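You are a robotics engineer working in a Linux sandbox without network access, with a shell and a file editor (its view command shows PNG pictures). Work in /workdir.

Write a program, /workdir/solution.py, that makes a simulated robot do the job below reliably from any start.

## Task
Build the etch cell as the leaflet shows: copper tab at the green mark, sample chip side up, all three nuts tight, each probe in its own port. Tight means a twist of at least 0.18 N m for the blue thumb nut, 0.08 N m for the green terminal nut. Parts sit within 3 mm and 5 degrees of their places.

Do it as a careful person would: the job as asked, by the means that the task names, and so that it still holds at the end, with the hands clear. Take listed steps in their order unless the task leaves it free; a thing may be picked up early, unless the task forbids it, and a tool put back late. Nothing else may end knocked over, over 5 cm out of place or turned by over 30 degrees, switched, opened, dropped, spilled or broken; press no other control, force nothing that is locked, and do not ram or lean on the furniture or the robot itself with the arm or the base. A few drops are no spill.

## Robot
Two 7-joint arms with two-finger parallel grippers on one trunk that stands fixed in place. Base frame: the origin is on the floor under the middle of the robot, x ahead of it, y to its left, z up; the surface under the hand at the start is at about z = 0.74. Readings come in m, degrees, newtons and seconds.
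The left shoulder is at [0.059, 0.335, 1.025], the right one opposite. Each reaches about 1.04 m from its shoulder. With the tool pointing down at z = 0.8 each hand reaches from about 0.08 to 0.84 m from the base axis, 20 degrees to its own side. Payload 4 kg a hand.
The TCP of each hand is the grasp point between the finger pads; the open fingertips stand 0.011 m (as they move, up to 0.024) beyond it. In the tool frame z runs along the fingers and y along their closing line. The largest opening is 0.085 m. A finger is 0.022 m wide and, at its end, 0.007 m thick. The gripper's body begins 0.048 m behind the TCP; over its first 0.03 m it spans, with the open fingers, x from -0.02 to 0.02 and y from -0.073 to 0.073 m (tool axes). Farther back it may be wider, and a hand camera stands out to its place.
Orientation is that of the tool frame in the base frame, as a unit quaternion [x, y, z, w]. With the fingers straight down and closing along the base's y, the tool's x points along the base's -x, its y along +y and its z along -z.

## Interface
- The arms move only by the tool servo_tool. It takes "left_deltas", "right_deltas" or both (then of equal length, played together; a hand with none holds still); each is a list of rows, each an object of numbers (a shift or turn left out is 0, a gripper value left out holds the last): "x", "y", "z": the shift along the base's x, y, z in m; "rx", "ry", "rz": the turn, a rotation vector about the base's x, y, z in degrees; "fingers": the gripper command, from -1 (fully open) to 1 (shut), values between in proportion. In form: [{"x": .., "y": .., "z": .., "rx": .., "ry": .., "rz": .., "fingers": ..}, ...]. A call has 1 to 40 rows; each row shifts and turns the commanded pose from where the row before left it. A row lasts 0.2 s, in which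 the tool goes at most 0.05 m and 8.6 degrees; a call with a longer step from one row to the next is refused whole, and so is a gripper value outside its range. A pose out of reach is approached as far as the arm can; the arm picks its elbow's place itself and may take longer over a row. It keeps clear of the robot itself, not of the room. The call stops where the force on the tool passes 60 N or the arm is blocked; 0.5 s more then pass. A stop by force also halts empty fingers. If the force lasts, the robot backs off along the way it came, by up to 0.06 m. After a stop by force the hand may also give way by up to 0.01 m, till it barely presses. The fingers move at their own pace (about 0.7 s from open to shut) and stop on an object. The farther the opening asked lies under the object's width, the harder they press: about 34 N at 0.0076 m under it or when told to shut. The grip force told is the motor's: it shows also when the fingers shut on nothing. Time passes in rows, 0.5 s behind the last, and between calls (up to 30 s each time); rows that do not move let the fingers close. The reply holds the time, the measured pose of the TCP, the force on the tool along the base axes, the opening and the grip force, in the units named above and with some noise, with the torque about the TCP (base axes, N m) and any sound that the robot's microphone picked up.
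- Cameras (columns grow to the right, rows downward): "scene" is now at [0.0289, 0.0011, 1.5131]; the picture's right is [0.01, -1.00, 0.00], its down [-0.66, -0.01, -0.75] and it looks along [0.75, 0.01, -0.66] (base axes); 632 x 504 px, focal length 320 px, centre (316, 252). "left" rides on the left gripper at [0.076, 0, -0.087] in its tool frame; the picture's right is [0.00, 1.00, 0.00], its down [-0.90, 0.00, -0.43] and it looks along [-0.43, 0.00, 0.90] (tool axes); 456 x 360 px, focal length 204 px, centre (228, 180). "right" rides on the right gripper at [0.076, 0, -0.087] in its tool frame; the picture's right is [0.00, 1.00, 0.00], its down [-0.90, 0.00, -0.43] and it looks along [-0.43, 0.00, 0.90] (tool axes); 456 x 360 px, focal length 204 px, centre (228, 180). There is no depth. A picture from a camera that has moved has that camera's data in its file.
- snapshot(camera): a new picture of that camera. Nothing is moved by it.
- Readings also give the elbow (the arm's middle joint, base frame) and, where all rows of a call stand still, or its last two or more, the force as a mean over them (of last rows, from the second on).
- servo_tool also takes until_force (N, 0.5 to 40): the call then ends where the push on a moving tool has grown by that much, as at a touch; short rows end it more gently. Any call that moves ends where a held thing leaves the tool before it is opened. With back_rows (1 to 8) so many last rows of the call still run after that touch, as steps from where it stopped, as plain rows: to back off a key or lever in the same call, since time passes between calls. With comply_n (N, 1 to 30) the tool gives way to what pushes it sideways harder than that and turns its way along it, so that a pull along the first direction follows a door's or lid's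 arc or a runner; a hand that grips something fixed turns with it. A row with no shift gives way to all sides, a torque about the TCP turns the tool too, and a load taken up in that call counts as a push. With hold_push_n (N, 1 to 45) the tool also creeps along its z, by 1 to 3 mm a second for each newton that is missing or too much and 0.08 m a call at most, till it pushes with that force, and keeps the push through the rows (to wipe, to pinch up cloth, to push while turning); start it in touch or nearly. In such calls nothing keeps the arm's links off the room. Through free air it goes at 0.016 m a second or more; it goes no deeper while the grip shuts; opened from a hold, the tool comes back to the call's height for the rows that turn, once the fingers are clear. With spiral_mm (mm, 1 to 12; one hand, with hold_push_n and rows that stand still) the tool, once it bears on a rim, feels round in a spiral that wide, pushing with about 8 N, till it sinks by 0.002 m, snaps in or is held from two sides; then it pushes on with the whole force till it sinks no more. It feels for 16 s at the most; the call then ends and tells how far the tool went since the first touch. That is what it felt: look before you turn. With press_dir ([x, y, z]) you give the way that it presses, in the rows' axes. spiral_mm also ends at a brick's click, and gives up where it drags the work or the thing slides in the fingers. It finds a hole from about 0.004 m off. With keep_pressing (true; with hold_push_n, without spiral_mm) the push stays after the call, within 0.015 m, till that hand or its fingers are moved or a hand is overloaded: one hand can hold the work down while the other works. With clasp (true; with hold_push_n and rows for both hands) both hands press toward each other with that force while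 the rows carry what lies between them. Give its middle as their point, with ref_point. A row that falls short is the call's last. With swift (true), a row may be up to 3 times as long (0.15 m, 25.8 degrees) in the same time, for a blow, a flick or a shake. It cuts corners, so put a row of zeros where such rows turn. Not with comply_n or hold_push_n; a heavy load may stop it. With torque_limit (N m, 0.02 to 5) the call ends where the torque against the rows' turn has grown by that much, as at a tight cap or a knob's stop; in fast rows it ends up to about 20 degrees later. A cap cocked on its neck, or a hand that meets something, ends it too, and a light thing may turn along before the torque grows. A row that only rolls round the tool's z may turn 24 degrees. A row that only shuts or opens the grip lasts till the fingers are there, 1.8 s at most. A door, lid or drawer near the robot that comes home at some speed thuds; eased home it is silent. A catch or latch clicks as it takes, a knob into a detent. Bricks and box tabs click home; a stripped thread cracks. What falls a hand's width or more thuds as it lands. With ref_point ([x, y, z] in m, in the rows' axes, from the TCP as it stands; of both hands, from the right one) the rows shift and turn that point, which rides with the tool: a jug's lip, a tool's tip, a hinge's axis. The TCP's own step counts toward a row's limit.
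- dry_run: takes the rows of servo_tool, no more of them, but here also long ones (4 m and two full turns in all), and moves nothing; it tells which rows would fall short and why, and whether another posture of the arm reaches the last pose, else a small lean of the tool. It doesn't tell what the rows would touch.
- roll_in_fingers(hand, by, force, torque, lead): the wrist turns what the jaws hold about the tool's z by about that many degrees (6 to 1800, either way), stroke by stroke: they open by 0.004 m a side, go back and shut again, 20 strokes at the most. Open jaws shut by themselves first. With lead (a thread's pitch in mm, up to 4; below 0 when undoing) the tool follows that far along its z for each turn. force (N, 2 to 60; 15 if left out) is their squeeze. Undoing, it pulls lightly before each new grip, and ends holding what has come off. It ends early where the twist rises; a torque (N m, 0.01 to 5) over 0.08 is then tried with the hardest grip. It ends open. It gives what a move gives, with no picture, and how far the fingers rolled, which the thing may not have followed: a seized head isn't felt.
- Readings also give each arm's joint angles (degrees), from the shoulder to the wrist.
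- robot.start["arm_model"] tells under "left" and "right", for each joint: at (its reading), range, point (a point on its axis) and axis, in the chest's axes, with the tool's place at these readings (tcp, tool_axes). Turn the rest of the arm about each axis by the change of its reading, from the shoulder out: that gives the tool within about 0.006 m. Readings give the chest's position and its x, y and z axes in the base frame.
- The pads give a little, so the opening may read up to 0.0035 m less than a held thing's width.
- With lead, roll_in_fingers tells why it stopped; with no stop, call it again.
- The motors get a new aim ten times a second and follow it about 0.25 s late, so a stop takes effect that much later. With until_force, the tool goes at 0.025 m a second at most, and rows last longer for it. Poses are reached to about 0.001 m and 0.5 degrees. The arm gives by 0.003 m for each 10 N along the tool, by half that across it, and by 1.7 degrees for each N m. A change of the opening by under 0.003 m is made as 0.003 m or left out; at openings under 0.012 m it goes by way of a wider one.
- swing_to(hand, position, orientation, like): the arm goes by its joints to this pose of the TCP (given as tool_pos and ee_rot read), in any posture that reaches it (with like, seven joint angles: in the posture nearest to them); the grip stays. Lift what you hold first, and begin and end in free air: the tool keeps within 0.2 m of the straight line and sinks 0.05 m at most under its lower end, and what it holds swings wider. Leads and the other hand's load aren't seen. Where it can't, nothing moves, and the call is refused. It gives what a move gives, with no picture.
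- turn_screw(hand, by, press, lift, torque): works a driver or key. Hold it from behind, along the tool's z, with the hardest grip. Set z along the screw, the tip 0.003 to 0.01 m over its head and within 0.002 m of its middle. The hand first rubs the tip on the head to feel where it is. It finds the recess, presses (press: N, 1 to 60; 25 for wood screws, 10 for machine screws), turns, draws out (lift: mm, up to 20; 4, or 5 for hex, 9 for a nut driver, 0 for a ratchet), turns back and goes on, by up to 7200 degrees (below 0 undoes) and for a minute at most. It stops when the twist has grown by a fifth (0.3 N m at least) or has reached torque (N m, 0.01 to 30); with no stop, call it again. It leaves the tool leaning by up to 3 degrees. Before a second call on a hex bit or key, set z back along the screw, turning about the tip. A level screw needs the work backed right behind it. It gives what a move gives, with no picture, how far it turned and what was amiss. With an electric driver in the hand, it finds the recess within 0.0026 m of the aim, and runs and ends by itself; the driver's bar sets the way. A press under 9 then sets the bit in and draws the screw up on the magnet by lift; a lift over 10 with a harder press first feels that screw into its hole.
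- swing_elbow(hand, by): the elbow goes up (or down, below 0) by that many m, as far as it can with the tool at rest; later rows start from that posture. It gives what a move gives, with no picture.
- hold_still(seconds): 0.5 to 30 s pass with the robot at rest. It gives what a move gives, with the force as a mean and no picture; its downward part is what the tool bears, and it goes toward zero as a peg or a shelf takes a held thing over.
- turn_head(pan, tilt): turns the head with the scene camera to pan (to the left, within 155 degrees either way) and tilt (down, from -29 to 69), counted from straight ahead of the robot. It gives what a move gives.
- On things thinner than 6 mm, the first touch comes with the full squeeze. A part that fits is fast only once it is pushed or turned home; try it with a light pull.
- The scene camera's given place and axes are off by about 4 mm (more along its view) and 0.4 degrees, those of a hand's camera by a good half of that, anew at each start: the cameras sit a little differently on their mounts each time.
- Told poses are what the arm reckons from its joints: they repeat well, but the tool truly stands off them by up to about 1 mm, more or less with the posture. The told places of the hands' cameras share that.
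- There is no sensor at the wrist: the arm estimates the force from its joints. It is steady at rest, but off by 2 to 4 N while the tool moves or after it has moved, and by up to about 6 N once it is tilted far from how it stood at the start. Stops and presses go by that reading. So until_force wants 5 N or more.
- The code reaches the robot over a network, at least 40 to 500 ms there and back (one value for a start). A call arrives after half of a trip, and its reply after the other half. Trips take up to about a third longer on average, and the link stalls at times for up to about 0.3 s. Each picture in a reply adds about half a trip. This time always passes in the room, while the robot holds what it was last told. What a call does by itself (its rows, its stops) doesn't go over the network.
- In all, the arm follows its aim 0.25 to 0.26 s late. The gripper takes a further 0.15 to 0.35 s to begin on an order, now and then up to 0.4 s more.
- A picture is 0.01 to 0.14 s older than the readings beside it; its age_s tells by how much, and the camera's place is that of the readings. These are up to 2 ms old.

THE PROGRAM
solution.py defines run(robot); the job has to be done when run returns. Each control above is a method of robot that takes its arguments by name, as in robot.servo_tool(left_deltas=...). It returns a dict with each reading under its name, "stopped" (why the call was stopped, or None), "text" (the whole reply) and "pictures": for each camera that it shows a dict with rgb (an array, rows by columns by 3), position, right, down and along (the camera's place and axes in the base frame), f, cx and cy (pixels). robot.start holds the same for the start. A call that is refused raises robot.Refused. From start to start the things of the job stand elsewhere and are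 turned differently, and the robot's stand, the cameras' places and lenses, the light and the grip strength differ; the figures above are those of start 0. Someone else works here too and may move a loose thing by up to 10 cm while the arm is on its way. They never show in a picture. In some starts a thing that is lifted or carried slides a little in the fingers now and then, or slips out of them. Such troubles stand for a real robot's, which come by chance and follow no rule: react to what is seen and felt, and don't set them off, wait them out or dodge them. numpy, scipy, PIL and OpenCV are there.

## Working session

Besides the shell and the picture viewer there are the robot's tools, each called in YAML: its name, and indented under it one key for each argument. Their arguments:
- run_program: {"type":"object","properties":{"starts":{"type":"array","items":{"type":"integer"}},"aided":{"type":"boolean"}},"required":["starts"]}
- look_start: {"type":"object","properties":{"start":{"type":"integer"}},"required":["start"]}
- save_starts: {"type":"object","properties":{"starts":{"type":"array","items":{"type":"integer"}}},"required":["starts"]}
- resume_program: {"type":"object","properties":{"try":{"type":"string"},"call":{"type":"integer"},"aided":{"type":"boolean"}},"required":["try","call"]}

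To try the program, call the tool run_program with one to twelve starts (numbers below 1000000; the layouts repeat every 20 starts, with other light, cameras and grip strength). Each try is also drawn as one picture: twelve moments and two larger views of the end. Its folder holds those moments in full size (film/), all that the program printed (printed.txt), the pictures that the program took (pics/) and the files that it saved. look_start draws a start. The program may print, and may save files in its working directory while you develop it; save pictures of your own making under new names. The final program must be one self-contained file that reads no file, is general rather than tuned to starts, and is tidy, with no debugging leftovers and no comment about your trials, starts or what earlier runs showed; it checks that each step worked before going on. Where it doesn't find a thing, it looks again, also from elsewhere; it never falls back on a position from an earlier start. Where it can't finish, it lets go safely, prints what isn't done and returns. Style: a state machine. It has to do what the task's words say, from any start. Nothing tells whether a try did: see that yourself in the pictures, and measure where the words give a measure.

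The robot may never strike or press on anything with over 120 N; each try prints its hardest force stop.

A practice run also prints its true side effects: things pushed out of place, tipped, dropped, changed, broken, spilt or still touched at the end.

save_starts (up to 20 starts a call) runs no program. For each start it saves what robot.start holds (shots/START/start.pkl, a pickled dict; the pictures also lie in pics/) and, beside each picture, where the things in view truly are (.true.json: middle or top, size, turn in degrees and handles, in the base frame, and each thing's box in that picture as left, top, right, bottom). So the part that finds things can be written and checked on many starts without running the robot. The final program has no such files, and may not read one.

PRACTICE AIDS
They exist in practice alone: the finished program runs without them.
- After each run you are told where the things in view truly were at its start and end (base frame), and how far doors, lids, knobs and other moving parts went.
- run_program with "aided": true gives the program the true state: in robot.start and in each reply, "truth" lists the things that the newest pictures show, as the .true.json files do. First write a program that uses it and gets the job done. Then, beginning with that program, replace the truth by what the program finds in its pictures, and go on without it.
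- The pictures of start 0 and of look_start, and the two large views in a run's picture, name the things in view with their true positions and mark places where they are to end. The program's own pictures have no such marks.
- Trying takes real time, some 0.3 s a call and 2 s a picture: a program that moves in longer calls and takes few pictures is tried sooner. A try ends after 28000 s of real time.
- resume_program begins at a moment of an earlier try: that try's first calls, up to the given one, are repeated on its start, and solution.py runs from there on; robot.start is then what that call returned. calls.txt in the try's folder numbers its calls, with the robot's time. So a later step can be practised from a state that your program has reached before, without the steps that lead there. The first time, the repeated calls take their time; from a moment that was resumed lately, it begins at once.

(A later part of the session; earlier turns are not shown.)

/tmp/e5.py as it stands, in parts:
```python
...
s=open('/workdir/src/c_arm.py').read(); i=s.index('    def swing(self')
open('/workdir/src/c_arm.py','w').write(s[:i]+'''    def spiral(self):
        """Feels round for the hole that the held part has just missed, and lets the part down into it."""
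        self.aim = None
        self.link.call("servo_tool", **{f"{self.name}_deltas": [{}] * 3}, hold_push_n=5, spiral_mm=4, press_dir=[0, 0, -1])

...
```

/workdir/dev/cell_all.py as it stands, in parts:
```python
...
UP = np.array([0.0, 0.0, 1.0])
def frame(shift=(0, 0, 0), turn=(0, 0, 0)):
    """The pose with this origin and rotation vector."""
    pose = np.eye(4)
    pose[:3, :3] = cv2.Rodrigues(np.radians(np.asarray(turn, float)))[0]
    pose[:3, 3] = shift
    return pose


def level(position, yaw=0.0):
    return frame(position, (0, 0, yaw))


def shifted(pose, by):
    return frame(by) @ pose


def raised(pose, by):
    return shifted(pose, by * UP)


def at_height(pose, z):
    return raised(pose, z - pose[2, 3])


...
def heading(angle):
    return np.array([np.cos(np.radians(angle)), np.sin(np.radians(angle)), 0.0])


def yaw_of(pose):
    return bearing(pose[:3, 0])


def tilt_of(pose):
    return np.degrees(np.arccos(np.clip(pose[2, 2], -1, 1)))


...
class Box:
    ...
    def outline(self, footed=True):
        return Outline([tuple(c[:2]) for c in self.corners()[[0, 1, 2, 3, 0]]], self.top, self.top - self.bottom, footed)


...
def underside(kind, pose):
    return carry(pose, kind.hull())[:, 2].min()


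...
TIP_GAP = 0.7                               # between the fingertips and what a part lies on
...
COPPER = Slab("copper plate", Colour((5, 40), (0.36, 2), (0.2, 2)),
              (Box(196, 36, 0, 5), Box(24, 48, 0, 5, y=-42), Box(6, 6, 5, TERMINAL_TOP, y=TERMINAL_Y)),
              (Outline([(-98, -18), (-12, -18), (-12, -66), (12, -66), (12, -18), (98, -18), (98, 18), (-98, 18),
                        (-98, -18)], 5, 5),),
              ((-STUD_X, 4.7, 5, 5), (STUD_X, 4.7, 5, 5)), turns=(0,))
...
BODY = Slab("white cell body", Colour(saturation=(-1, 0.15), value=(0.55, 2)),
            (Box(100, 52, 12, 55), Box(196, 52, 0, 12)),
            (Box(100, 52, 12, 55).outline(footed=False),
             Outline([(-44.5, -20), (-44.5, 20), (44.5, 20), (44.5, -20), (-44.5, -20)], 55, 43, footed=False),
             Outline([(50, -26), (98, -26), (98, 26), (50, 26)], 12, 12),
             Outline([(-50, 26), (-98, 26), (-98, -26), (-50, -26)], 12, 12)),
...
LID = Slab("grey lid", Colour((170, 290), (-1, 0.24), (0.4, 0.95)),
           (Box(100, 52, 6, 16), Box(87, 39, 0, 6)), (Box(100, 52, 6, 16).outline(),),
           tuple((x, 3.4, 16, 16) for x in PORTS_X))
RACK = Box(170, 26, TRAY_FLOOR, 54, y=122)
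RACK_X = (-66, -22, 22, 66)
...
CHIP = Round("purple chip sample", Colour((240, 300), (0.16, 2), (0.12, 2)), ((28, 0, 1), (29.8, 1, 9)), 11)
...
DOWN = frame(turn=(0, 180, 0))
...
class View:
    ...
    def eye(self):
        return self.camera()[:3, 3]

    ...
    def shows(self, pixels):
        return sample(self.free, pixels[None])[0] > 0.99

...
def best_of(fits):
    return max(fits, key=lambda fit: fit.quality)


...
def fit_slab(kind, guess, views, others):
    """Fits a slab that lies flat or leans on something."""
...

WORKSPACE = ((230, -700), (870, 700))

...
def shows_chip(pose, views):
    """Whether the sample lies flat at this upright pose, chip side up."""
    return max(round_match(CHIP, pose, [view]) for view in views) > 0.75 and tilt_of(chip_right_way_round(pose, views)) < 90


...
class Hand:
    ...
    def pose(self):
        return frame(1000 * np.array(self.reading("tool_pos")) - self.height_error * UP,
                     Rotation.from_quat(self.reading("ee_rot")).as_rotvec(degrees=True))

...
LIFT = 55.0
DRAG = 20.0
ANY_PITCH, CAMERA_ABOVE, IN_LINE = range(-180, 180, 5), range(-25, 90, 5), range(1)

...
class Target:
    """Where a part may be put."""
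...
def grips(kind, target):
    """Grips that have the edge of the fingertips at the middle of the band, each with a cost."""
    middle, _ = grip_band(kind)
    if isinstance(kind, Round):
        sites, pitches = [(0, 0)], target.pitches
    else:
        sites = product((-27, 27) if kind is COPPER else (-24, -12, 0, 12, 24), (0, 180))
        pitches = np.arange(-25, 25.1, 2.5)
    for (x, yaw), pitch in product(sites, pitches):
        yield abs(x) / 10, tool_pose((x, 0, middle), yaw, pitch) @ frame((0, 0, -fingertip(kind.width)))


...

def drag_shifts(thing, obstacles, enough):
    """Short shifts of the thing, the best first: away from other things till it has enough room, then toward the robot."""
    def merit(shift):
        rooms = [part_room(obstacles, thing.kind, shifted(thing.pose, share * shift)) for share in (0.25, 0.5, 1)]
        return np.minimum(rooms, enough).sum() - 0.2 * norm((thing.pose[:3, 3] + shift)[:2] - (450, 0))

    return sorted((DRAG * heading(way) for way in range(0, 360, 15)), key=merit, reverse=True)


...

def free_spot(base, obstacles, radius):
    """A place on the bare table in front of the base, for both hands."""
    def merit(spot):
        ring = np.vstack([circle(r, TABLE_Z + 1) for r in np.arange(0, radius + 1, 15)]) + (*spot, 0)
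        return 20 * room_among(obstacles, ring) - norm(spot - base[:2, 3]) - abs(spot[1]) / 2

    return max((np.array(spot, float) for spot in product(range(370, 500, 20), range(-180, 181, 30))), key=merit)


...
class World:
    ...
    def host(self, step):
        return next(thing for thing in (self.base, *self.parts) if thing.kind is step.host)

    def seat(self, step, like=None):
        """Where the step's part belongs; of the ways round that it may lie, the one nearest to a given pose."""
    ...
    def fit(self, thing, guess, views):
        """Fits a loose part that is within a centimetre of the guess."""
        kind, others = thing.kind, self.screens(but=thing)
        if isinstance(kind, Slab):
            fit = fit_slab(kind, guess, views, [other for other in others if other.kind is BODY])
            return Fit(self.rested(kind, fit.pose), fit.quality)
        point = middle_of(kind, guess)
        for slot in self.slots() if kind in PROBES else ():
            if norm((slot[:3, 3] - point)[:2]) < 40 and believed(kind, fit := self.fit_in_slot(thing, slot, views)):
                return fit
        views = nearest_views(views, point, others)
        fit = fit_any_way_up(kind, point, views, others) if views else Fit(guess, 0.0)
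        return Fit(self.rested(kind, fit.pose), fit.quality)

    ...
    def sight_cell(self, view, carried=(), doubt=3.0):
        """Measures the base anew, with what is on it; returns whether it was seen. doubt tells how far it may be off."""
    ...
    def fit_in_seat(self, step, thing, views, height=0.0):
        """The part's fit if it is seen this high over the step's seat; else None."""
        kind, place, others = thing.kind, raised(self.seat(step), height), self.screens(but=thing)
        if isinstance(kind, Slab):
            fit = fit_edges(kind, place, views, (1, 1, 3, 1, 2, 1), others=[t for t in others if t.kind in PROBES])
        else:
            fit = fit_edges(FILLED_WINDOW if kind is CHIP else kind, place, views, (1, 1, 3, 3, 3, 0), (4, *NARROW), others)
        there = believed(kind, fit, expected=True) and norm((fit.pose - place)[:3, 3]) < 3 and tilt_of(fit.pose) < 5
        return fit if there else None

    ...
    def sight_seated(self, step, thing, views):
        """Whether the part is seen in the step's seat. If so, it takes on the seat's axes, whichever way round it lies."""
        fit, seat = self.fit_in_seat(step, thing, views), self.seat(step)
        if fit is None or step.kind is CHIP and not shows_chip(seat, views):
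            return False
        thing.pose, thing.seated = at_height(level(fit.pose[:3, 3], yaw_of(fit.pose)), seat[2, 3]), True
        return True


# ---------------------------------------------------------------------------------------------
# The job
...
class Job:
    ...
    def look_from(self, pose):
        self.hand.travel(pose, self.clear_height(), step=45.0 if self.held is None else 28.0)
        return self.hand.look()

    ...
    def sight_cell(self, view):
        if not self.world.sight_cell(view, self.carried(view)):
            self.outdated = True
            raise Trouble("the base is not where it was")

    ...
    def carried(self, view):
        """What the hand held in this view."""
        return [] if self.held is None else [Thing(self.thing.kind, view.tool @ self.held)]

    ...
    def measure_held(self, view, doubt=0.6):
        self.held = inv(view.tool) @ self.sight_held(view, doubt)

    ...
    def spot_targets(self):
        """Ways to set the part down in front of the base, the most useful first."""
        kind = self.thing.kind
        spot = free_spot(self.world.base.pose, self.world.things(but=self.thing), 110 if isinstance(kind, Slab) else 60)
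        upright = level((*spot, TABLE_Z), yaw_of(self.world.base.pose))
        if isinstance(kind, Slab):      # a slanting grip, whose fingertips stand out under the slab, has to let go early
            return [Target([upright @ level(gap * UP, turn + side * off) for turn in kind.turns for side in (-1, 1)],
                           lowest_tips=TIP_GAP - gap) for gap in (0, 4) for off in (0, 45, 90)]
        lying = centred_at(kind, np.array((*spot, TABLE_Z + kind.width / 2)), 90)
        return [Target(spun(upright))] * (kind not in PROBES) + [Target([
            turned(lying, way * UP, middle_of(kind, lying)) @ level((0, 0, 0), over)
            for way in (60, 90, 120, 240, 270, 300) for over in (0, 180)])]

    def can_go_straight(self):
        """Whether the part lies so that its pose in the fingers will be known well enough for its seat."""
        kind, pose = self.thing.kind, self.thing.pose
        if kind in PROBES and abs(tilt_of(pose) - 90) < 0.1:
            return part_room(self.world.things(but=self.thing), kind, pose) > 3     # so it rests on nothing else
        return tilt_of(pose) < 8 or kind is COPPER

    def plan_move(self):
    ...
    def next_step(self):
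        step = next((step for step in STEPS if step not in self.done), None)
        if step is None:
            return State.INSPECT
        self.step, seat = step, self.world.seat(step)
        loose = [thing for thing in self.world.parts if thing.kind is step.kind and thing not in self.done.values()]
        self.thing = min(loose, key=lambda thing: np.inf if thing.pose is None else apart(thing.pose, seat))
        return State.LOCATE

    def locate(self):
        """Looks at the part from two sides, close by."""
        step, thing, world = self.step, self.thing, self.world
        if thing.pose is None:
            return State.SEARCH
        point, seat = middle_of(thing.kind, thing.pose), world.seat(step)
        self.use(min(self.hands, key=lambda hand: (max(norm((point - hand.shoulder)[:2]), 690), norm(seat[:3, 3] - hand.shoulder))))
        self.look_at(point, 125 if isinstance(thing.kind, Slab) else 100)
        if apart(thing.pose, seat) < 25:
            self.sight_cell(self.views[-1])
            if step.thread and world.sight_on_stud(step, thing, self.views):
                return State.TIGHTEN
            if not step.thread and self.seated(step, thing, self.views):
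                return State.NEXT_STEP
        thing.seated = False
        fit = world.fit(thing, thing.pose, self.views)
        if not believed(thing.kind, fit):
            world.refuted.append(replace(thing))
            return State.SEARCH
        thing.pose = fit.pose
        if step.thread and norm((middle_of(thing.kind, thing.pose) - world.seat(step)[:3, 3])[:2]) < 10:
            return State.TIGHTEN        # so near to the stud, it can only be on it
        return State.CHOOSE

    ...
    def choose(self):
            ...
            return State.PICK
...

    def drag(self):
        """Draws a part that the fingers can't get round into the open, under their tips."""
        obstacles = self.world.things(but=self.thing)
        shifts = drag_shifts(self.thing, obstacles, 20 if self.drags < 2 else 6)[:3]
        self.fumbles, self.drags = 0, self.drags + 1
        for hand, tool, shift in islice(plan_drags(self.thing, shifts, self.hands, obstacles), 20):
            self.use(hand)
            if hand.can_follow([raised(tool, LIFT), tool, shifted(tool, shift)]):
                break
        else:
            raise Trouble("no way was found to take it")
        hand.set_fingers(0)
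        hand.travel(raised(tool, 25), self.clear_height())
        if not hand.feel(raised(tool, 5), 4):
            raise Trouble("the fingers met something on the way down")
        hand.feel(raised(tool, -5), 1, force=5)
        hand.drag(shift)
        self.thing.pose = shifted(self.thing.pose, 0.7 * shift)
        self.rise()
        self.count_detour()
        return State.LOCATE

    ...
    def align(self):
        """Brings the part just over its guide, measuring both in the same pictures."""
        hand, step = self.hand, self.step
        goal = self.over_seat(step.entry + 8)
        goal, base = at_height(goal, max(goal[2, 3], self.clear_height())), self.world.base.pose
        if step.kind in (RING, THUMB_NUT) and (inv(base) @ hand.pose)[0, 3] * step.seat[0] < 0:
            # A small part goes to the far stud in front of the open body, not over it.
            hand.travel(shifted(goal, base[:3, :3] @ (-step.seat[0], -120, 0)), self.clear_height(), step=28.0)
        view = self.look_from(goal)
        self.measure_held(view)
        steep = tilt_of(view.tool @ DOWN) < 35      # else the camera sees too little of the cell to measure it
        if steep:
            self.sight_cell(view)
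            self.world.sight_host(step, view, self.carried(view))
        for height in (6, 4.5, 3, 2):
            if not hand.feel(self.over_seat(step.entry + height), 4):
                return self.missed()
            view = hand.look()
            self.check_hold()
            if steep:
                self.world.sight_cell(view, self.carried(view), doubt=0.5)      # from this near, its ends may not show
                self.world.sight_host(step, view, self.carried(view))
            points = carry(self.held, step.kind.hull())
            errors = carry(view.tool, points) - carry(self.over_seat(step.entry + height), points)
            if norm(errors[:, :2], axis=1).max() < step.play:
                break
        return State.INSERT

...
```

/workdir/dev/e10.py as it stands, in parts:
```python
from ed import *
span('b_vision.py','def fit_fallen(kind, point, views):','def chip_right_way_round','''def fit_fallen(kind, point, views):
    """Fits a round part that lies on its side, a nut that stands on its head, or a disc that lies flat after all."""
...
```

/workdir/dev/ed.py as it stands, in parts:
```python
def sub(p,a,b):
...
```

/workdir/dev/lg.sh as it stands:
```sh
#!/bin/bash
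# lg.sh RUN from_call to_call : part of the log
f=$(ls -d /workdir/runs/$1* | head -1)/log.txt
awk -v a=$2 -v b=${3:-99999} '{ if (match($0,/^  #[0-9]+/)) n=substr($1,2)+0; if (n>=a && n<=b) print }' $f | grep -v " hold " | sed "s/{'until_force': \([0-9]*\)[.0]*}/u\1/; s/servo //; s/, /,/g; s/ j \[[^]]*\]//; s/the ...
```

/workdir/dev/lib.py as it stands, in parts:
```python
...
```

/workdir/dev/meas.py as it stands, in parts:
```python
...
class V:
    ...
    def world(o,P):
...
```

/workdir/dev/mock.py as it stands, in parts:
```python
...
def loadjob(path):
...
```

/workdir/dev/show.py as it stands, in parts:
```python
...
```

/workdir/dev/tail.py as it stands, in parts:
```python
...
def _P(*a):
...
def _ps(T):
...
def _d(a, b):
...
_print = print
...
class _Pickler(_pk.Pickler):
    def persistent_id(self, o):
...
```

```bash
cd /workdir; rm -rf src_bak_028; cp -r src src_bak_028; cd dev; cat ed.py; cat > e11.py <<'E'
from ed import *
A,B,C,D,W,J=('/workdir/src/%s.py'%n for n in ('a_model','b_vision','c_arm','d_plan','e_world','f_job'))
sub(A,'''RACK = Box(170''','''OVERTURNED_LID = replace(LID, boxes=(Box(100, 52, 0, 10), Box(87, 39, 10, 16)),
                         outlines=(Box(100, 52, 0, 10).outline(), Box(87, 39, 10, 16).outline(footed=False)))
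LID_SIDES = (LID, OVERTURNED_LID)
RACK = Box(170''')
sub(B,'''WORKSPACE = ((230''','''def lid_side(pose, views):
    """Which of its sides the lid at this pose shows."""
    return max(LID_SIDES, key=lambda side: fit_slab(side, pose, views, ()).quality)


WORKSPACE = ((230''')
sub(D,'''        pitches = np.arange(-25, 25.1, 2.5)
''','''        pitches = range(-65, 66, 5) if kind is OVERTURNED_LID else np.arange(-25, 25.1, 2.5)
''')
sub(D,'''DRAG = 20.0
''','')
sub(D,'''def drag_shifts(thing, obstacles, enough):
    """Short shifts of the thing, the best first''','''def drag_shifts(thing, obstacles, length, enough):
    """Shifts of the thing by this length, the best first''')
sub(D,'(DRAG * heading(way)','(length * heading(way)')
sub(J,'''        shifts = drag_shifts(self.thing, obstacles, 20 if self.drags < 2 else 6)[:3]
''','''        length, enough = (20, 20) if self.drags < 2 else (40 - 20 * (self.drags % 2), 6)
        shifts = drag_shifts(self.thing, obstacles, length, enough)[:3]
''')
sub(W,'''if thing.kind is step.host)''','''if thing.kind.name == step.host.name)''')
sub(W,'''            fit = fit_slab(kind, guess, views, [other for other in others if other.kind is BODY])
''','''            fit = best_of(fit_slab(side, guess, views, [other for other in others if other.kind is BODY])
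                          for side in (LID_SIDES if kind in LID_SIDES else [kind]))
''')
sub(W,'''        kind, place, others = thing.kind, raised(''','''        kind, place, others = step.kind, raised(''')
sub(W,'''        if fit is None or step.kind is CHIP and not shows_chip(seat, views):
            return False
        thing.pose, thing.seated = at_height(level(fit.pose[:3, 3], yaw_of(fit.pose)), seat[2, 3]), True
''','''        if fit is None or step.kind is CHIP and not shows_chip(seat, views):
            return False
        if step.kind is LID and lid_side(raised(seat, 3), views) is OVERTURNED_LID:
            return False
        thing.kind, thing.seated = step.kind, True
        thing.pose = at_height(level(fit.pose[:3, 3], yaw_of(fit.pose)), seat[2, 3])
''')
sub(J,'''if thing.kind is step.kind and thing not in''','''if thing.kind.name == step.kind.name and thing not in''')
sub(J,'''        thing.pose = fit.pose
        if step.thread and norm''','''        thing.pose = fit.pose
        if step.kind is LID:
            thing.kind = lid_side(thing.pose, self.views)
        if step.thread and norm''')
sub(J,'''        return tilt_of(pose) < 8 or kind is COPPER
''','''        return kind is COPPER or tilt_of(pose) < 8 and kind is not OVERTURNED_LID
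''')
sub(J,'''        if isinstance(kind, Slab):      # a slanting grip, whose fingertips stand out under the slab, has to let go early
            return [Target([upright @ level(gap * UP, turn + side * off) for turn in kind.turns for side in (-1, 1)],
                           lowest_tips=TIP_GAP - gap) for gap in (0, 4) for off in (0, 45, 90)]
''','''        if isinstance(kind, Slab):      # a slanting grip, whose fingertips stand out under the slab, has to let go early
            flat = [Target([upright @ level(gap * UP, turn + side * off) for turn in kind.turns for side in (-1, 1)],
                           lowest_tips=TIP_GAP - gap) for gap in (0, 4) for off in (0, 45, 90)]
            return [Target(tipping(kind, upright, lean)) for lean in (120, 110) if kind is OVERTURNED_LID] + flat
''')
sub(D,'''def free_spot(''','''def tipping(kind, flat, lean):
    """The poses in which a slab stands on one end, turned so far from lying flat that it tips over onto its other side."""
    poses = [flat @ level((0, 0, 0), way) @ frame(turn=(0, end * lean, 0)) for way in range(0, 360, 15) for end in (-1, 1)]
    return [raised(pose, flat[2, 3] - underside(kind, pose)) for pose in poses]


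def free_spot(''')
sub(J,'''        view = self.look_from(goal)
        self.measure_held(view)
''','''        if step.kind is COPPER:     # it is held off its middle, so the ends of the base may not show from right over it
            self.world.sight_cell(view := self.look_from(shifted(goal, 60 * goal[:3, 0])), self.carried(view))
        view = self.look_from(goal)
        self.measure_held(view)
''')
E
python3 e11.py; cat tail.py | head -120; cat res.sh build.sh
```

```text
def sub(p,a,b):
    p='/workdir/src/'+p; s=open(p).read(); assert s.count(a)==1,(p,s.count(a),a); open(p,'w').write(s.replace(a,b))
def span(p,a,b,new):
    p='/workdir/src/'+p; s=open(p).read(); assert s.count(a)==1,(p,s.count(a),a); i=s.index(a); j=s.index(b,i+1); open(p,'w').write(s[:i]+new+s[j:])


# ======================================= DEV ONLY ============================================
import os as _os, pickle as _pk, json as _js, time as _tm, traceback as _tb, sys as _sys, io as _io
_CFG = _js.load(open('/workdir/dev/cfg.json'))
_LOG = None
_N = [0]; _LAST = ['left']
def _P(*a):
    print(*a, file=_LOG, flush=True)
def _ps(T):
    return 'None' if T is None else '[%.1f %.1f %.1f y%.1f t%.1f]' % (*T[:3, 3], yaw_of(T), tilt_of(T))
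def _d(a, b):
    d = inv(a) @ b
    return '(%.2f %.2f %.2f | %.1f %.1f %.1f)' % (*d[:3, 3], *turn_between(np.eye(4), d))
_print = print
def print(*a, **k):
    if 'file' in k: return _print(*a, **k)
    _P('PRINT', *a)
    _print('#%d' % _N[0], *a)

_call = Link.call
def _logged_call(self, control, **kw):
    t = _tm.time()
    try:
        r = _call(self, control, **kw)
    except Trouble as e:
        _P('  REFUSED', control, e); raise
    if control != 'dry_run' or _CFG.get('count_dry', True): _N[0] += 1
    h = kw.get('hand') or kw.get('camera') or ('left' if 'left_deltas' in kw else 'right')
    R = self.readings
    if control == 'snapshot':
        p = dict(r['pictures'][h]); cv2.imwrite('views/%03d.png' % _N[0], p.pop('rgb')[..., ::-1])
        _pk.dump((p, 1000 * np.array(R[h + '_tool_pos']) - _HE.get(h, 0) * UP, h, 1000 * R[h + '_opening']), open('views/%03d.pkl' % _N[0], 'wb'))
    elif control == 'hold_still' and kw['seconds'] == 0.5:
        h = _LAST[0]; _P('  #%d hold %s F %s' % (_N[0], np.round(np.array(R[h + '_tool_pos']) * 1000, 1).tolist(), R.get(h + '_mean force')))
    elif control == 'dry_run':
        _P('  #%d dry %s' % (_N[0], r['text'][:200]))
    else:
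        rows = kw.get(h + '_deltas', []); _LAST[0] = h
        extra = {k: v for k, v in kw.items() if 'deltas' not in k and k not in ('hand', 'position', 'orientation', 'like')}
        _P('  #%d t%.0f %s %s n%d %s pos %s F %s open %.1f gf %.0f j %s %s' % (_N[0], R['time_s'], control[:5], h[0], len(rows), extra or '', np.round(np.array(R[h + '_tool_pos']) * 1000, 1).tolist(), R[h + '_contact_force'], 1000 * R[h + '_opening'], R[h + '_grasp_force'], [int(v) for v in R[h + '_joint angles']], 'STOP ' + r['stopped'][:110] if r['stopped'] else '') + (' yaw %.0f tq %s' % (yaw_of(frame(turn=Rotation.from_quat(R[h + '_ee_rot']).as_rotvec(degrees=True)) @ DOWN), R[h + '_wrist_torque'][2]) if 'torque_limit' in kw or control == 'roll_in_fingers' else ''))
        known = ('time_s', 'left', 'right', 'chest', 'head', 'stopped')
        rest = [l for l in r['text'].split('\n') if not l.startswith(known)]
        if rest: _P('     ', ' | '.join(rest)[:400])
    return r
Link.call = _logged_call

_look = Hand.look
def _logged_look(self):
    _HE[self.name] = self.height_error
    v = _look(self); v.n = _N[0]; v.opening = self.opening
    _META[v.n] = (self.name, v.opening)
    return v
Hand.look = _logged_look
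_META = {}; _FITS = []; _HE = {}
_DEPTH = [0]
def _wrap_fit(f, name):
    def g(kind, guess, views, *a, **k):
        _DEPTH[0] += 1
        try: fit = f(kind, guess, views, *a, **k)
        finally: _DEPTH[0] -= 1
        if not _DEPTH[0]:
            ns = [v.n for v in views]
            G = guess if np.ndim(guess) == 2 else centred_at(kind, guess)
            _P('    %s %s %s q%.2f %s d%s' % (name, kind.name, ns, fit.quality, _ps(fit.pose), _d(G, fit.pose)))
            _FITS.append((name, kind.name, ns, G, fit.pose, fit.quality))
        return fit
    return g
fit_edges = _wrap_fit(fit_edges, 'edge'); fit_round = _wrap_fit(fit_round, 'round'); fit_any_way_up = _wrap_fit(fit_any_way_up, 'any'); fit_patch = _wrap_fit(fit_patch, 'patch')
_cal = calibrate
def calibrate(views, base):
    f = _cal(views, base); _P('    calibrate', np.round(views[0].mount, 2), _ps(f.pose), 'q%.2f' % f.quality); return f

if _CFG.get('troubles'): MOST_TROUBLES = _CFG['troubles']
if _CFG.get('lenient'):
    _check = Job.check
    def _lenient(self):
        try: return _check(self)
        except Trouble as e:
            if 'not seen in its seat' not in str(e): raise
            print('LENIENT', self.step.kind.name, e)
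            self.thing.pose, self.thing.seated = self.world.seat(self.step), True; self.done[self.step] = self.thing
            return State.NEXT_STEP
    Job.check = _lenient
_KINDS = {k.name: k for k in [BASE, PLATE_TRAY, CELL_TRAY, LEAFLET] + [s.kind for s in STEPS]}
class _Pickler(_pk.Pickler):
    def persistent_id(self, o):
        if isinstance(o, (Slab, Round)): return ('kind', o.name)
        if isinstance(o, Step): return ('step', STEPS.index(o))
        if isinstance(o, State): return ('state', o.name)
        if isinstance(o, Link): return ('link',)
        if isinstance(o, type) and o in (Job, Hand, World, Thing, Plan, Target): return ('cls', o.__name__)
        if isinstance(o, View): return ('view', o.n, o.mount)
def _save(job, name):
    with open(name, 'wb') as f: _Pickler(f).dump(job)
def _view(folder, n, mount):
    p, tcp, name, opening = _pk.load(open('%s/views/%03d.pkl' % (folder, n), 'rb'))
    p['rgb'] = cv2.imread('%s/views/%03d.png' % (folder, n))[..., ::-1]
    v = View(p, tcp, mount, opening); v.n = n
    return v
def _load(name, link):
    class U(_pk.Unpickler):
        def persistent_load(self, i):
            if i[0] == 'view':
                try: return _view(_os.path.dirname(_os.path.dirname(name)), i[1], i[2])
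                except Exception: return None
            return {'kind': lambda: _KINDS[i[1]], 'step': lambda: STEPS[i[1]], 'state': lambda: State[i[1]], 'link': lambda: link, 'cls': lambda: globals()[i[1]]}[i[0]]()
    job = U(open(name, 'rb')).load()
    job.views = [v for v in job.views if v is not None]
    return job

def run(robot):
    global _LOG
    _LOG = open('log.txt', 'w'); _os.makedirs('states', exist_ok=True); _os.makedirs('views', exist_ok=True)
    t0 = _tm.time(); _prev = None
    if _CFG.get('resume'):
        link = Link(robot); job = _load(_CFG['resume'], link)
        link.readings = {**_pk.load(open(_CFG['resume'] + '.r', 'rb')), **link.readings}
        _N[0] = int(_os.path.basename(_CFG['resume']).split('_')[0])
    else:
#!/bin/bash
# res.sh RUN STATEFILE ['extra json'] : build for resuming
cd /workdir; d=$(ls -d runs/$1* | head -1); f=$(ls $d/states/$2* | grep -v '\.r$' | tail -1); echo $f
dev/build.sh dev "{\"resume\":\"/workdir/$f\"${3:+,$3}}"
#!/bin/bash
# build.sh dev '{"stop":["NEXT_STEP",0]}' | build.sh final
cd /workdir
if [ "$1" = dev ]; then cat src/*.py dev/tail.py > solution.py; echo "${2:-{\}}" > dev/cfg.json; else cat src/*.py > solution.py; fi
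python3 -m py_compile solution.py && rm -rf __pycache__Traceback (most recent call last):
  File "/workdir/dev/e11.py", line 3, in <module>
    sub(A,'''RACK = Box(170''','''OVERTURNED_LID = replace(LID, boxes=(Box(100, 52, 0, 10), Box(87, 39, 10, 16)),
    ~~~^^^^^^^^^^^^^^^^^^^^^^^^^^^^^^^^^^^^^^^^^^^^^^^^^^^^^^^^^^^^^^^^^^^^^^^^^^^^^^^^^^^^^^^^^^^^^^^^^^^^^^^^^^
                             outlines=(Box(100, 52, 0, 10).outline(), Box(87, 39, 10, 16).outline(footed=False)))
                             ^^^^^^^^^^^^^^^^^^^^^^^^^^^^^^^^^^^^^^^^^^^^^^^^^^^^^^^^^^^^^^^^^^^^^^^^^^^^^^^^^^^^
    LID_SIDES = (LID, OVERTURNED_LID)
    ^^^^^^^^^^^^^^^^^^^^^^^^^^^^^^^^^
    RACK = Box(170''')
    ^^^^^^^^^^^^^^^^^^
  File "/workdir/dev/ed.py", line 2, in sub
    p='/workdir/src/'+p; s=open(p).read(); assert s.count(a)==1,(p,s.count(a),a); open(p,'w').write(s.replace(a,b))
                           ~~~~^^^
FileNotFoundError: [Errno 2] No such file or directory: '/workdir/src//workdir/src/a_model.py'
```

```bash
cd /workdir/dev; python3 - <<'E'
s=open('e11.py').read()
s=s.replace("'/workdir/src/%s.py'%n","'%s.py'%n")
s=s.replace('''        length, enough = (20, 20) if self.drags < 2 else (40 - 20 * (self.drags % 2), 6)
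        shifts = drag_shifts(self.thing, obstacles, length, enough)[:3]
''','''        lengths, enough = ((20,), 20) if self.drags < 2 else ((40, 20), 6)
        shifts = [shift for length in lengths for shift in drag_shifts(self.thing, obstacles, length, enough)[:3]]
''')
open('e11.py','w').write(s)
t=open('tail.py').read()
t=t.replace("class _Pickler(_pk.Pickler):\n    def persistent_id(self, o):\n","_KINDS['OVER'] = OVERTURNED_LID\nclass _Pickler(_pk.Pickler):\n    def persistent_id(self, o):\n        if o is OVERTURNED_LID: return ('kind', 'OVER')\n")
t=t.replace("_P('    %s %s %s q%.2f %s d%s' % (name, kind.name, ns,","_P('    %s %s %s q%.2f %s d%s' % (name, kind.name + '(over)' * (kind is OVERTURNED_LID), ns,")
t=t.replace("_FITS.append((name, kind.name, ns,","_FITS.append((name, 'OVER' if kind is OVERTURNED_LID else kind.name, ns,")
open('tail.py','w').write(t)
c=open('core.py').read()
open('core.py','w').write(c+"KINDS['OVER']=OVERTURNED_LID\n")
E
python3 e11.py; tail -25 tail.py; ls ../runs/028_start171/states | grep -v '\.r' | sed -n '/^060/p;/^061/p'; ls ../runs/028_start177/states | grep -v '\.r' | sed -n '/^06[789]/p'
cat > t41.py <<'E'
import mock
for st in ('028_start171/states/0615_CHOOSE','028_start177/states/0690_CHOOSE','028_start177/states/0815_CHOOSE'):
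    job=loadjob(st); th=job.thing
    t=time.time() if 0 else __import__('time').time()
    fit=job.world.fit(th,th.pose,job.views); th.pose=fit.pose; th.kind=lid_side(th.pose,job.views)
    _print(st,_ps(fit.pose),fit.quality,th.kind is OVERTURNED_LID)
    s=job.choose(); p=job.plan
    _print(s,job.to_seat,p.hand.name,_d(np.eye(4),p.grip),_ps(p.start@p.grip@DOWN),_ps(p.goal@p.grip@DOWN),_ps(p.goal),__import__('time').time()-t)
E
python3 t41.py
```

```text
    if _CFG.get('resume'):
        link = Link(robot); job = _load(_CFG['resume'], link)
        link.readings = {**_pk.load(open(_CFG['resume'] + '.r', 'rb')), **link.readings}
        _N[0] = int(_os.path.basename(_CFG['resume']).split('_')[0])
    else:
        job = Job(robot)
    if _CFG.get('patch'): globals()['job'] = job; exec(open(_CFG['patch']).read(), globals())
    try:
        while job.state is not State.DONE:
            name = 'states/%04d_%s' % (_N[0], job.state.name)
            _save(job, name); _pk.dump({k: v for k, v in job.link.readings.items() if k not in ('pictures', 'truth')}, open(name + '.r', 'wb'))
            _pk.dump(dict(meta=_META, fits=_FITS, mounts={h.name: h.mount for h in job.hands}), open('meta.pkl', 'wb'))
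            _P('== %s %s call %d real %.0f' % (job.state.name, job.step.kind.name, _N[0], _tm.time() - t0))
            if job.state is State.PICK:
                p = job.plan; _P('    plan', p.hand.name, 'seat' if job.to_seat else 'spot', 'grip', _d(np.eye(4) @ DOWN, p.grip), 'take', _ps(p.start @ p.grip @ DOWN), 'leave', _ps(p.goal @ p.grip @ DOWN))
            if job.state is State.NEXT_STEP and _prev is State.SURVEY:
                for t in job.world.things(): _P('    found', t.kind.name, _ps(t.pose))
                miss = [t.kind.name for t in job.world.parts if t.pose is None]
                if miss: _print('not found in survey', miss)
            if _CFG.get('stop') and job.state.name == _CFG['stop'][0] and len(job.done) >= _CFG['stop'][1]: break
            _prev = job.state; job.state = job.advance()
    except Exception:
        _P(_tb.format_exc()); _print(_tb.format_exc()[-700:])
    _pk.dump(dict(meta=_META, fits=_FITS, mounts={h.name: h.mount for h in job.hands}), open('meta.pkl', 'wb'))
    _print('steps done', len(job.done), 'calls', _N[0], 'real %.0f' % (_tm.time() - t0), 'cpu %.0f' % _tm.process_time(), 'MB', __import__('resource').getrusage(0).ru_maxrss // 1024)
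0600_ALIGN
0601_LOCATE
0601_NEXT_STEP
0601_RECOVER
0608_LOCATE
0608_SEARCH
0615_CHOOSE
0616_PICK
0673_ALIGN
0675_LOCATE
0675_NEXT_STEP
0675_RECOVER
0683_LOCATE
0683_SEARCH
0690_CHOOSE
0690_DRAG
0697_LOCATE
028_start171/states/0615_CHOOSE [578.8 -123.3 761.3 y92.7 t0.0] 0.9010989010989011 True
State.PICK False right (-30.39 0.00 19.17 | 151.8 -0.0 96.7) [580.2 -153.7 780.5 y-87.3 t65.0] [399.4 8.5 805.0 y-15.5 t55.0] [430.0 0.0 788.3 y-15.5 t120.0] 0.4819483757019043
028_start177/states/0690_CHOOSE [566.7 -37.2 746.7 y96.2 t7.5] 0.945054945054945 True
State.PICK False right (-39.66 0.00 15.97 | 159.7 -0.0 83.1) [571.1 -74.2 767.6 y-85.2 t47.6] [416.8 65.7 814.7 y-9.8 t65.0] [450.0 60.0 788.3 y-9.8 t120.0] 0.7527377605438232
028_start177/states/0815_CHOOSE [450.2 58.0 740.0 y94.4 t0.0] 0.9862637362637363 True
State.PICK False left (30.39 0.00 19.17 | -0.0 -115.0 -0.0) [447.9 88.3 759.2 y94.4 t65.0] [420.2 49.0 805.0 y20.3 t55.0] [450.0 60.0 788.3 y-159.7 t120.0] 0.41527819633483887
```

```bash
cd /workdir/dev; ./res.sh 028_start171 0601_RECOVER '"stop":["NEXT_STEP",11]'; cat cfg.json; sed -n 598,603p ../runs/028_start171/calls.txt | cut -c1-150
```

```text
runs/028_start171/states/0601_RECOVER
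{"resume":"/workdir/runs/028_start171/states/0601_RECOVER","stop":["NEXT_STEP",11]}
598 1205.8 s servo_tool
599 1207.2 s hold_still
600 1207.5 s snapshot
601 1211.4 s servo_tool
602 1213.2 s servo_tool
603 1217.1 s servo_tool
```

resume_program:
  try: "028_start171"
  call: 601
  aided: true

```text
start 171: the program ran to its end; ended at 1367 s after 82 calls; force stops 0; side effects: none; picture: runs/029_start171/film.png
truly, at the start (base frame, m): etch cell base middle [0.642, -0.025, 0.779], turned -91.0 degrees; copper contact plate middle [0.564, 0.257, 0.765], turned -86.0 degrees; beige sample plate middle [0.665, 0.263, 0.761], turned -86.0 degrees; purple chip sample middle [0.523, 0.174, 0.753], turned -86.0 degrees; black seal plate middle [0.742, 0.268, 0.758], turned -86.0 degrees; white cell body middle [0.685, -0.295, 0.775], turned -90.0 degrees; orange spacer ring middle [0.528, -0.251, 0.75], turned -157.0 degrees; orange spacer ring middle [0.6, -0.379, 0.75], turned -90.0 degrees; grey cell lid middle [0.595, -0.233, 0.756], turned -90.0 degrees; red counter electrode middle [0.762, -0.317, 0.787], turned -90.0 degrees; blue reference electrode middle [0.762, -0.229, 0.787], turned -90.0 degrees; black heat probe middle [0.762, -0.361, 0.787], turned -90.0 degrees; yellow gas tube middle [0.762, -0.273, 0.787], turned -90.0 degrees; blue thumb nut middle [0.479, -0.266, 0.75], turned 56.0 degrees; blue thumb nut middle [0.508, -0.383, 0.756], turned 102.0 degrees; green terminal nut middle [0.496, 0.258, 0.756], turned 0.0 degrees
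truly, at the end (base frame, m): etch cell base middle [0.642, -0.025, 0.779], turned -91.0 degrees; copper contact plate middle [0.618, -0.025, 0.77], turned -91.0 degrees; beige sample plate middle [0.642, -0.026, 0.771], turned -91.0 degrees; purple chip sample middle [0.642, -0.026, 0.771], turned -151.0 degrees; black seal plate middle [0.642, -0.025, 0.778], turned -91.0 degrees; white cell body middle [0.643, -0.025, 0.808], turned -91.0 degrees; grey cell lid middle [0.643, -0.026, 0.838], turned 89.0 degrees; red counter electrode middle [0.762, -0.317, 0.787], turned -90.0 degrees; blue reference electrode middle [0.762, -0.229, 0.787], turned -90.0 degrees; black heat probe middle [0.762, -0.361, 0.787], turned -90.0 degrees; yellow gas tube middle [0.762, -0.273, 0.787], turned -90.0 degrees; blue thumb nut middle [0.644, 0.061, 0.813], turned 132.0 degrees; blue thumb nut middle [0.641, -0.111, 0.813], turned 134.0 degrees; green terminal nut middle [0.586, -0.024, 0.78], turned -111.0 degrees; etch cell leaflet middle [0.922, -0.054, 0.873], turned -90.0 degrees; probe parts board middle [0.64, -0.295, 0.767], turned -90.0 degrees
#608 grey lid: looking for it
#642 grey lid: looking for it
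steps done 11 calls 683 real 165 cpu 6 MB 108
```

```bash
cd /workdir/dev; ./lg.sh 029_start171 615 683 170 | grep -vE "edge base|edge white" | awk '/^    edge/{n++; if(n>4) next} !/^    edge/{n=0} {print}' | head -70; ls ../runs/029_start171/views | grep png | tr '\n' ' '; python3 show.py 029_start171 3 1.2 620 626 629 639 642 646; ./res.sh 028_start177 0675_RECOVER '"stop":["NEXT_STEP",11]'
```

```text
  #616 dry every row is in reach
== PICK grey lid call 616 real 22
    plan right spot grip (30.39 0.00 -19.17 | 96.7 0.0 -151.8) take [580.3 -153.8 780.3 y-87.3 t65.0] leave [399.4 8.5 805.0 y-15.5 t55.0]
  #617 t1240 r n1  pos [571.2,-116.6,894.6] F [-1.3,1.6,-1.5] open 62.0 gf 0 
  #618 t1246 r n26  pos [580.1,-153.2,811.5] F [-3.9,1.7,-3.2] open 62.0 gf 0 
    edge grey lid(over) [620] q0.93 [579.0 -123.4 761.1 y92.6 t0.0] d(0.05 -0.04 0.00 | 0.0 0.0 -0.0)
  #621 t1251 r n7 u7 pos [580.6,-153.6,784.0] F [-4.1,0.0,-3.4] open 62.0 gf 0 
  #622 t1252 r n4 u7 pos [580.6,-153.7,780.1] F [-3.5,-0.1,-3.6] open 62.0 gf 0 
  #623 t1255 r n1  pos [580.4,-153.2,780.3] F [-3.4,0.2,-4.4] open 51.9 gf 36 
  #624 t1257 r n7  pos [579.8,-152.7,835.6] F [-2.2,2.7,-6.8] open 51.9 gf 37 
    edge grey lid(over) [626] q0.98 [578.5 -122.6 816.2 y92.6 t0.4] d(0.24 -0.06 0.21 | -0.4 0.0 -0.0)
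== SET_DOWN grey lid call 626 real 44
  #627 t1268 r n40  pos [399.6,8.7,931.8] F [-1.8,-0.1,-0.1] open 51.9 gf 37 
  #628 t1270 r n7  pos [399.8,8.2,829.6] F [-0.3,0.0,1.4] open 51.9 gf 37 
    edge grey lid(over) [630] q0.97 [429.8 -0.0 814.2 y-15.7 t120.7] d(-0.42 0.07 0.28 | 0.3 0.7 0.1)
  #631 t1274 r n7 u7 pos [400.0,8.5,809.1] F [-0.3,0.3,0.9] open 51.9 gf 36 
  #632 t1276 r n5 u7 pos [400.6,8.7,805.0] F [-0.5,0.4,3.5] open 51.9 gf 37 
  #633 t1278 r n1  pos [399.8,8.3,804.1] F [-1.5,1.0,1.5] open 62.4 gf 0 
  #634 t1279 r n3 u7 pos [399.7,8.6,815.9] F [-1.2,0.3,1.6] open 62.4 gf 0 
== LOCATE grey lid call 634 real 70
  #635 t1281 r n4  pos [399.7,8.7,881.4] F [-2.1,-0.6,1.7] open 62.4 gf 0 
  #636 t1282 r n1  pos [399.7,8.7,881.5] F [-2.2,-0.4,1.7] open 85.0 gf 0 
  #637 t1290 r n32  pos [429.7,10.5,909.3] F [-0.3,0.8,-1.9] open 85.0 gf 0 
  #640 t1296 r n17  pos [417.1,9.4,909.3] F [0.1,0.1,-2.2] open 85.0 gf 0 
    edge grey lid [639,642] q0.22 [430.3 2.0 781.4 y-15.4 t0.0] d(-0.59 1.55 -7.31 | 0.0 0.0 0.0)
    edge grey lid [639,642] q0.00 [427.5 1.8 789.7 y-23.2 t119.1] d(-2.49 -0.60 2.39 | 1.6 -1.1 3.8)
    edge grey lid [639,642] q0.23 [427.8 2.7 773.9 y-16.0 t1.4] d(-2.58 -0.03 -7.50 | 1.1 0.9 -0.6)
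    edge grey lid(over) [639,642] q0.18 [429.6 1.9 785.6 y-16.0 t0.0] d(-1.27 1.24 -3.10 | 0.0 0.0 -0.6)
== SEARCH grey lid call 642 real 83
PRINT grey lid: looking for it
    edge grey lid [639,642] q0.93 [415.7 3.6 740.1 y164.3 t0.0] d(-1.77 -0.08 -11.93 | 0.0 0.0 0.3)
    edge grey lid [639,642] q0.93 [415.7 3.4 740.0 y164.4 t0.7] d(-1.80 0.06 -11.99 | 0.6 0.1 0.4)
    edge grey lid [639,642] q0.93 [415.7 3.4 740.0 y164.4 t0.7] d(-0.02 0.15 -0.06 | 0.7 0.2 0.0)
    edge grey lid(over) [639,642] q0.48 [415.7 3.7 745.9 y164.1 t0.0] d(-1.73 -0.14 -6.07 | 0.0 0.0 0.1)
== LOCATE grey lid call 642 real 84
  #643 t1300 r n1  pos [417.1,9.3,909.4] F [0.0,0.2,-2.3] open 85.0 gf 0 
  #644 t1305 r n20  pos [423.4,9.4,880.5] F [-1.8,0.3,-2.0] open 85.0 gf 0 
  #647 t1311 r n16  pos [410.6,11.9,881.0] F [-1.2,0.6,-1.6] open 85.0 gf 0 
    edge grey lid [646,649] q0.84 [415.7 3.6 739.9 y164.2 t0.0] d(0.04 -0.07 -0.06 | 0.0 0.0 -0.1)
    edge grey lid [646,649] q0.84 [415.7 3.6 740.0 y164.3 t0.2] d(0.02 -0.07 -0.05 | -0.0 0.2 -0.1)
    edge grey lid [646,649] q0.84 [415.7 3.6 740.0 y164.3 t0.2] d(-0.02 -0.00 0.02 | 0.0 0.2 0.1)
    edge grey lid(over) [646,649] q0.38 [415.8 3.7 746.1 y164.1 t0.0] d(0.00 -0.16 6.08 | 0.0 0.0 -0.2)
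== CHOOSE grey lid call 649 real 95
  #650 dry every row is in reach
== PICK grey lid call 650 real 96
    plan right seat grip (-0.00 -0.00 -27.62 | -0.0 -0.0 -180.0) take [415.7 3.6 767.6 y-15.7 t0.0] leave [644.4 -24.8 858.1 y-90.4 t0.0]
  #651 t1315 r n1  pos [410.6,11.9,881.0] F [-1.3,0.7,-1.6] open 62.4 gf 0 
  #652 t1319 r n14  pos [415.3,3.4,798.9] F [0.0,1.0,-0.2] open 62.4 gf 0 
    edge grey lid [654] q0.89 [415.7 3.9 740.0 y164.2 t0.0] d(0.02 -0.30 0.00 | 0.0 -0.0 -0.1)
  #655 t1323 r n7 u7 pos [415.7,3.6,771.5] F [-0.4,-1.0,0.0] open 62.4 gf 0 
  #656 t1324 r n4 u7 pos [415.6,3.5,767.1] F [0.1,-0.9,-0.5] open 62.4 gf 0 
  #657 t1326 r n1  pos [415.7,3.5,767.3] F [-0.3,-0.8,-0.7] open 51.9 gf 36 
  #658 t1328 r n7  pos [415.5,3.6,822.4] F [-0.7,0.2,-2.6] open 51.9 gf 36 
    edge grey lid [660] q0.93 [415.3 3.6 795.0 y164.3 t0.3] d(0.15 0.01 0.32 | -0.3 0.1 0.1)
== ALIGN grey lid call 660 real 110
  #661 t1335 r n21  pos [644.4,-25.0,880.7] F [-2.4,-0.2,-4.0] open 51.9 gf 37 
    edge grey lid [663] q0.82 [644.1 -24.0 854.1 y89.8 t0.6] d(0.73 -0.04 0.09 | 0.1 0.4 0.0)
  #664 t1339 r n4 u7 pos [643.5,-26.1,868.6] F [-1.2,-1.7,-3.2] open 51.9 gf 37 
  #667 t1342 r n1 u7 pos [643.2,-26.2,866.6] F [-1.5,-1.9,-2.9] open 51.9 gf 37 
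== INSERT grey lid call 669 real 126
  #670 t1346 r n9 u7 pos [643.2,-25.5,857.5] F [-1.2,-1.7,0.7] open 51.9 gf 37 
    edge grey lid [672] q0.92 [643.1 -24.8 830.4 y89.4 t0.2] d(-0.37 0.01 -0.20 | -0.0 -0.1 -0.0)
  #673 t1350 r n1 u7 pos [643.2,-25.5,857.4] F [-1.3,-1.8,2.2] open 51.9 gf 36 
  #674 t1351 r n1  pos [643.1,-25.9,855.8] F [-1.9,-0.3,-1.2] open 62.4 gf 0 
  #675 t1352 r n3 u7 pos [643.0,-25.9,867.5] F [-2.1,0.0,-2.4] open 62.4 gf 0 
== CHECK grey lid call 675 real 155
  #676 t1354 r n2  pos [643.3,-26.1,892.0] F [-2.6,0.0,-2.1] open 62.4 gf 0 
  #677 t1355 r n1  pos [643.2,-26.3,891.5] F [-2.6,0.1,-2.0] open 85.0 gf 0 
  #678 t1359 r n14  pos [652.1,-20.1,936.9] F [-2.1,1.2,-2.0] open 85.0 gf 0 
  #681 t1365 r n17  pos [640.4,-15.1,937.8] F [-0.4,0.0,-1.2] open 85.0 gf 0 
605.png 608.png 612.png 615.png 620.png 626.png 630.png 639.png 642.png 646.png 649.png 654.png 660.png 663.png 666.png 669.png 672.png 680.png 683.png runs/028_start177/states/0675_RECOVERTraceback (most recent call last):
  File "/workdir/dev/show.py", line 5, in <module>
    n=int(a.rstrip('cn')); v=getview(run,n,M); last={}
                             ~~~~~~~^^^^^^^^^
  File "/workdir/dev/core.py", line 22, in getview
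    d=rundir(run); p,tcp,name,opening=pickle.load(open('%s/views/%03d.pkl'%(d,n),'rb'))
                                                  ~~~~^^^^^^^^^^^^^^^^^^^^^^^^^^^^^^^^
FileNotFoundError: [Errno 2] No such file or directory: '/workdir/runs/029_start171/views/629.pkl'
```

resume_program:
  try: "028_start177"
  call: 675
  aided: true

```text
start 177: the program ran to its end; ended at 1334 s after 96 calls; force stops 0; side effects: none; picture: runs/030_start177/film.png
truly, at the start (base frame, m): etch cell base middle [0.659, 0.073, 0.779], turned -85.0 degrees; copper contact plate middle [0.571, 0.349, 0.765], turned -91.0 degrees; beige sample plate middle [0.672, 0.346, 0.761], turned -91.0 degrees; purple chip sample middle [0.523, 0.27, 0.753], turned -91.0 degrees; black seal plate middle [0.75, 0.345, 0.758], turned -91.0 degrees; white cell body middle [0.685, -0.195, 0.775], turned -90.0 degrees; orange spacer ring middle [0.764, -0.292, 0.75], turned -132.0 degrees; orange spacer ring middle [0.627, -0.218, 0.75], turned -40.0 degrees; grey cell lid middle [0.595, -0.133, 0.756], turned -90.0 degrees; red counter electrode middle [0.762, -0.217, 0.787], turned -90.0 degrees; blue reference electrode middle [0.762, -0.129, 0.787], turned -90.0 degrees; black heat probe middle [0.762, -0.261, 0.787], turned -90.0 degrees; yellow gas tube middle [0.762, -0.173, 0.787], turned -90.0 degrees; blue thumb nut middle [0.517, -0.194, 0.756], turned -176.0 degrees; blue thumb nut middle [0.535, -0.281, 0.756], turned 90.0 degrees; green terminal nut middle [0.527, 0.43, 0.756], turned 89.0 degrees
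truly, at the end (base frame, m): etch cell base middle [0.659, 0.073, 0.779], turned -85.0 degrees; copper contact plate middle [0.635, 0.07, 0.77], turned -85.0 degrees; beige sample plate middle [0.659, 0.073, 0.771], turned -85.0 degrees; white cell body middle [0.659, 0.073, 0.808], turned -85.0 degrees; grey cell lid middle [0.659, 0.073, 0.838], turned 95.0 degrees; blue thumb nut middle [0.651, 0.158, 0.813], turned -157.0 degrees; blue thumb nut middle [0.667, -0.013, 0.813], turned 144.0 degrees; green terminal nut middle [0.603, 0.067, 0.78], turned -146.0 degrees; etch cell leaflet middle [0.908, 0.075, 0.873], turned -89.0 degrees; probe parts board middle [0.64, -0.195, 0.767], turned -90.0 degrees; plate parts board middle [0.64, 0.347, 0.748], turned -91.0 degrees
#683 grey lid: looking for it
#719 grey lid: looking for it
#719 grey lid: it does not get any nearer to its seat
#726 grey lid: looking for it
#733 grey lid: looking for it
steps done 11 calls 771 real 204 cpu 26 MB 109
```

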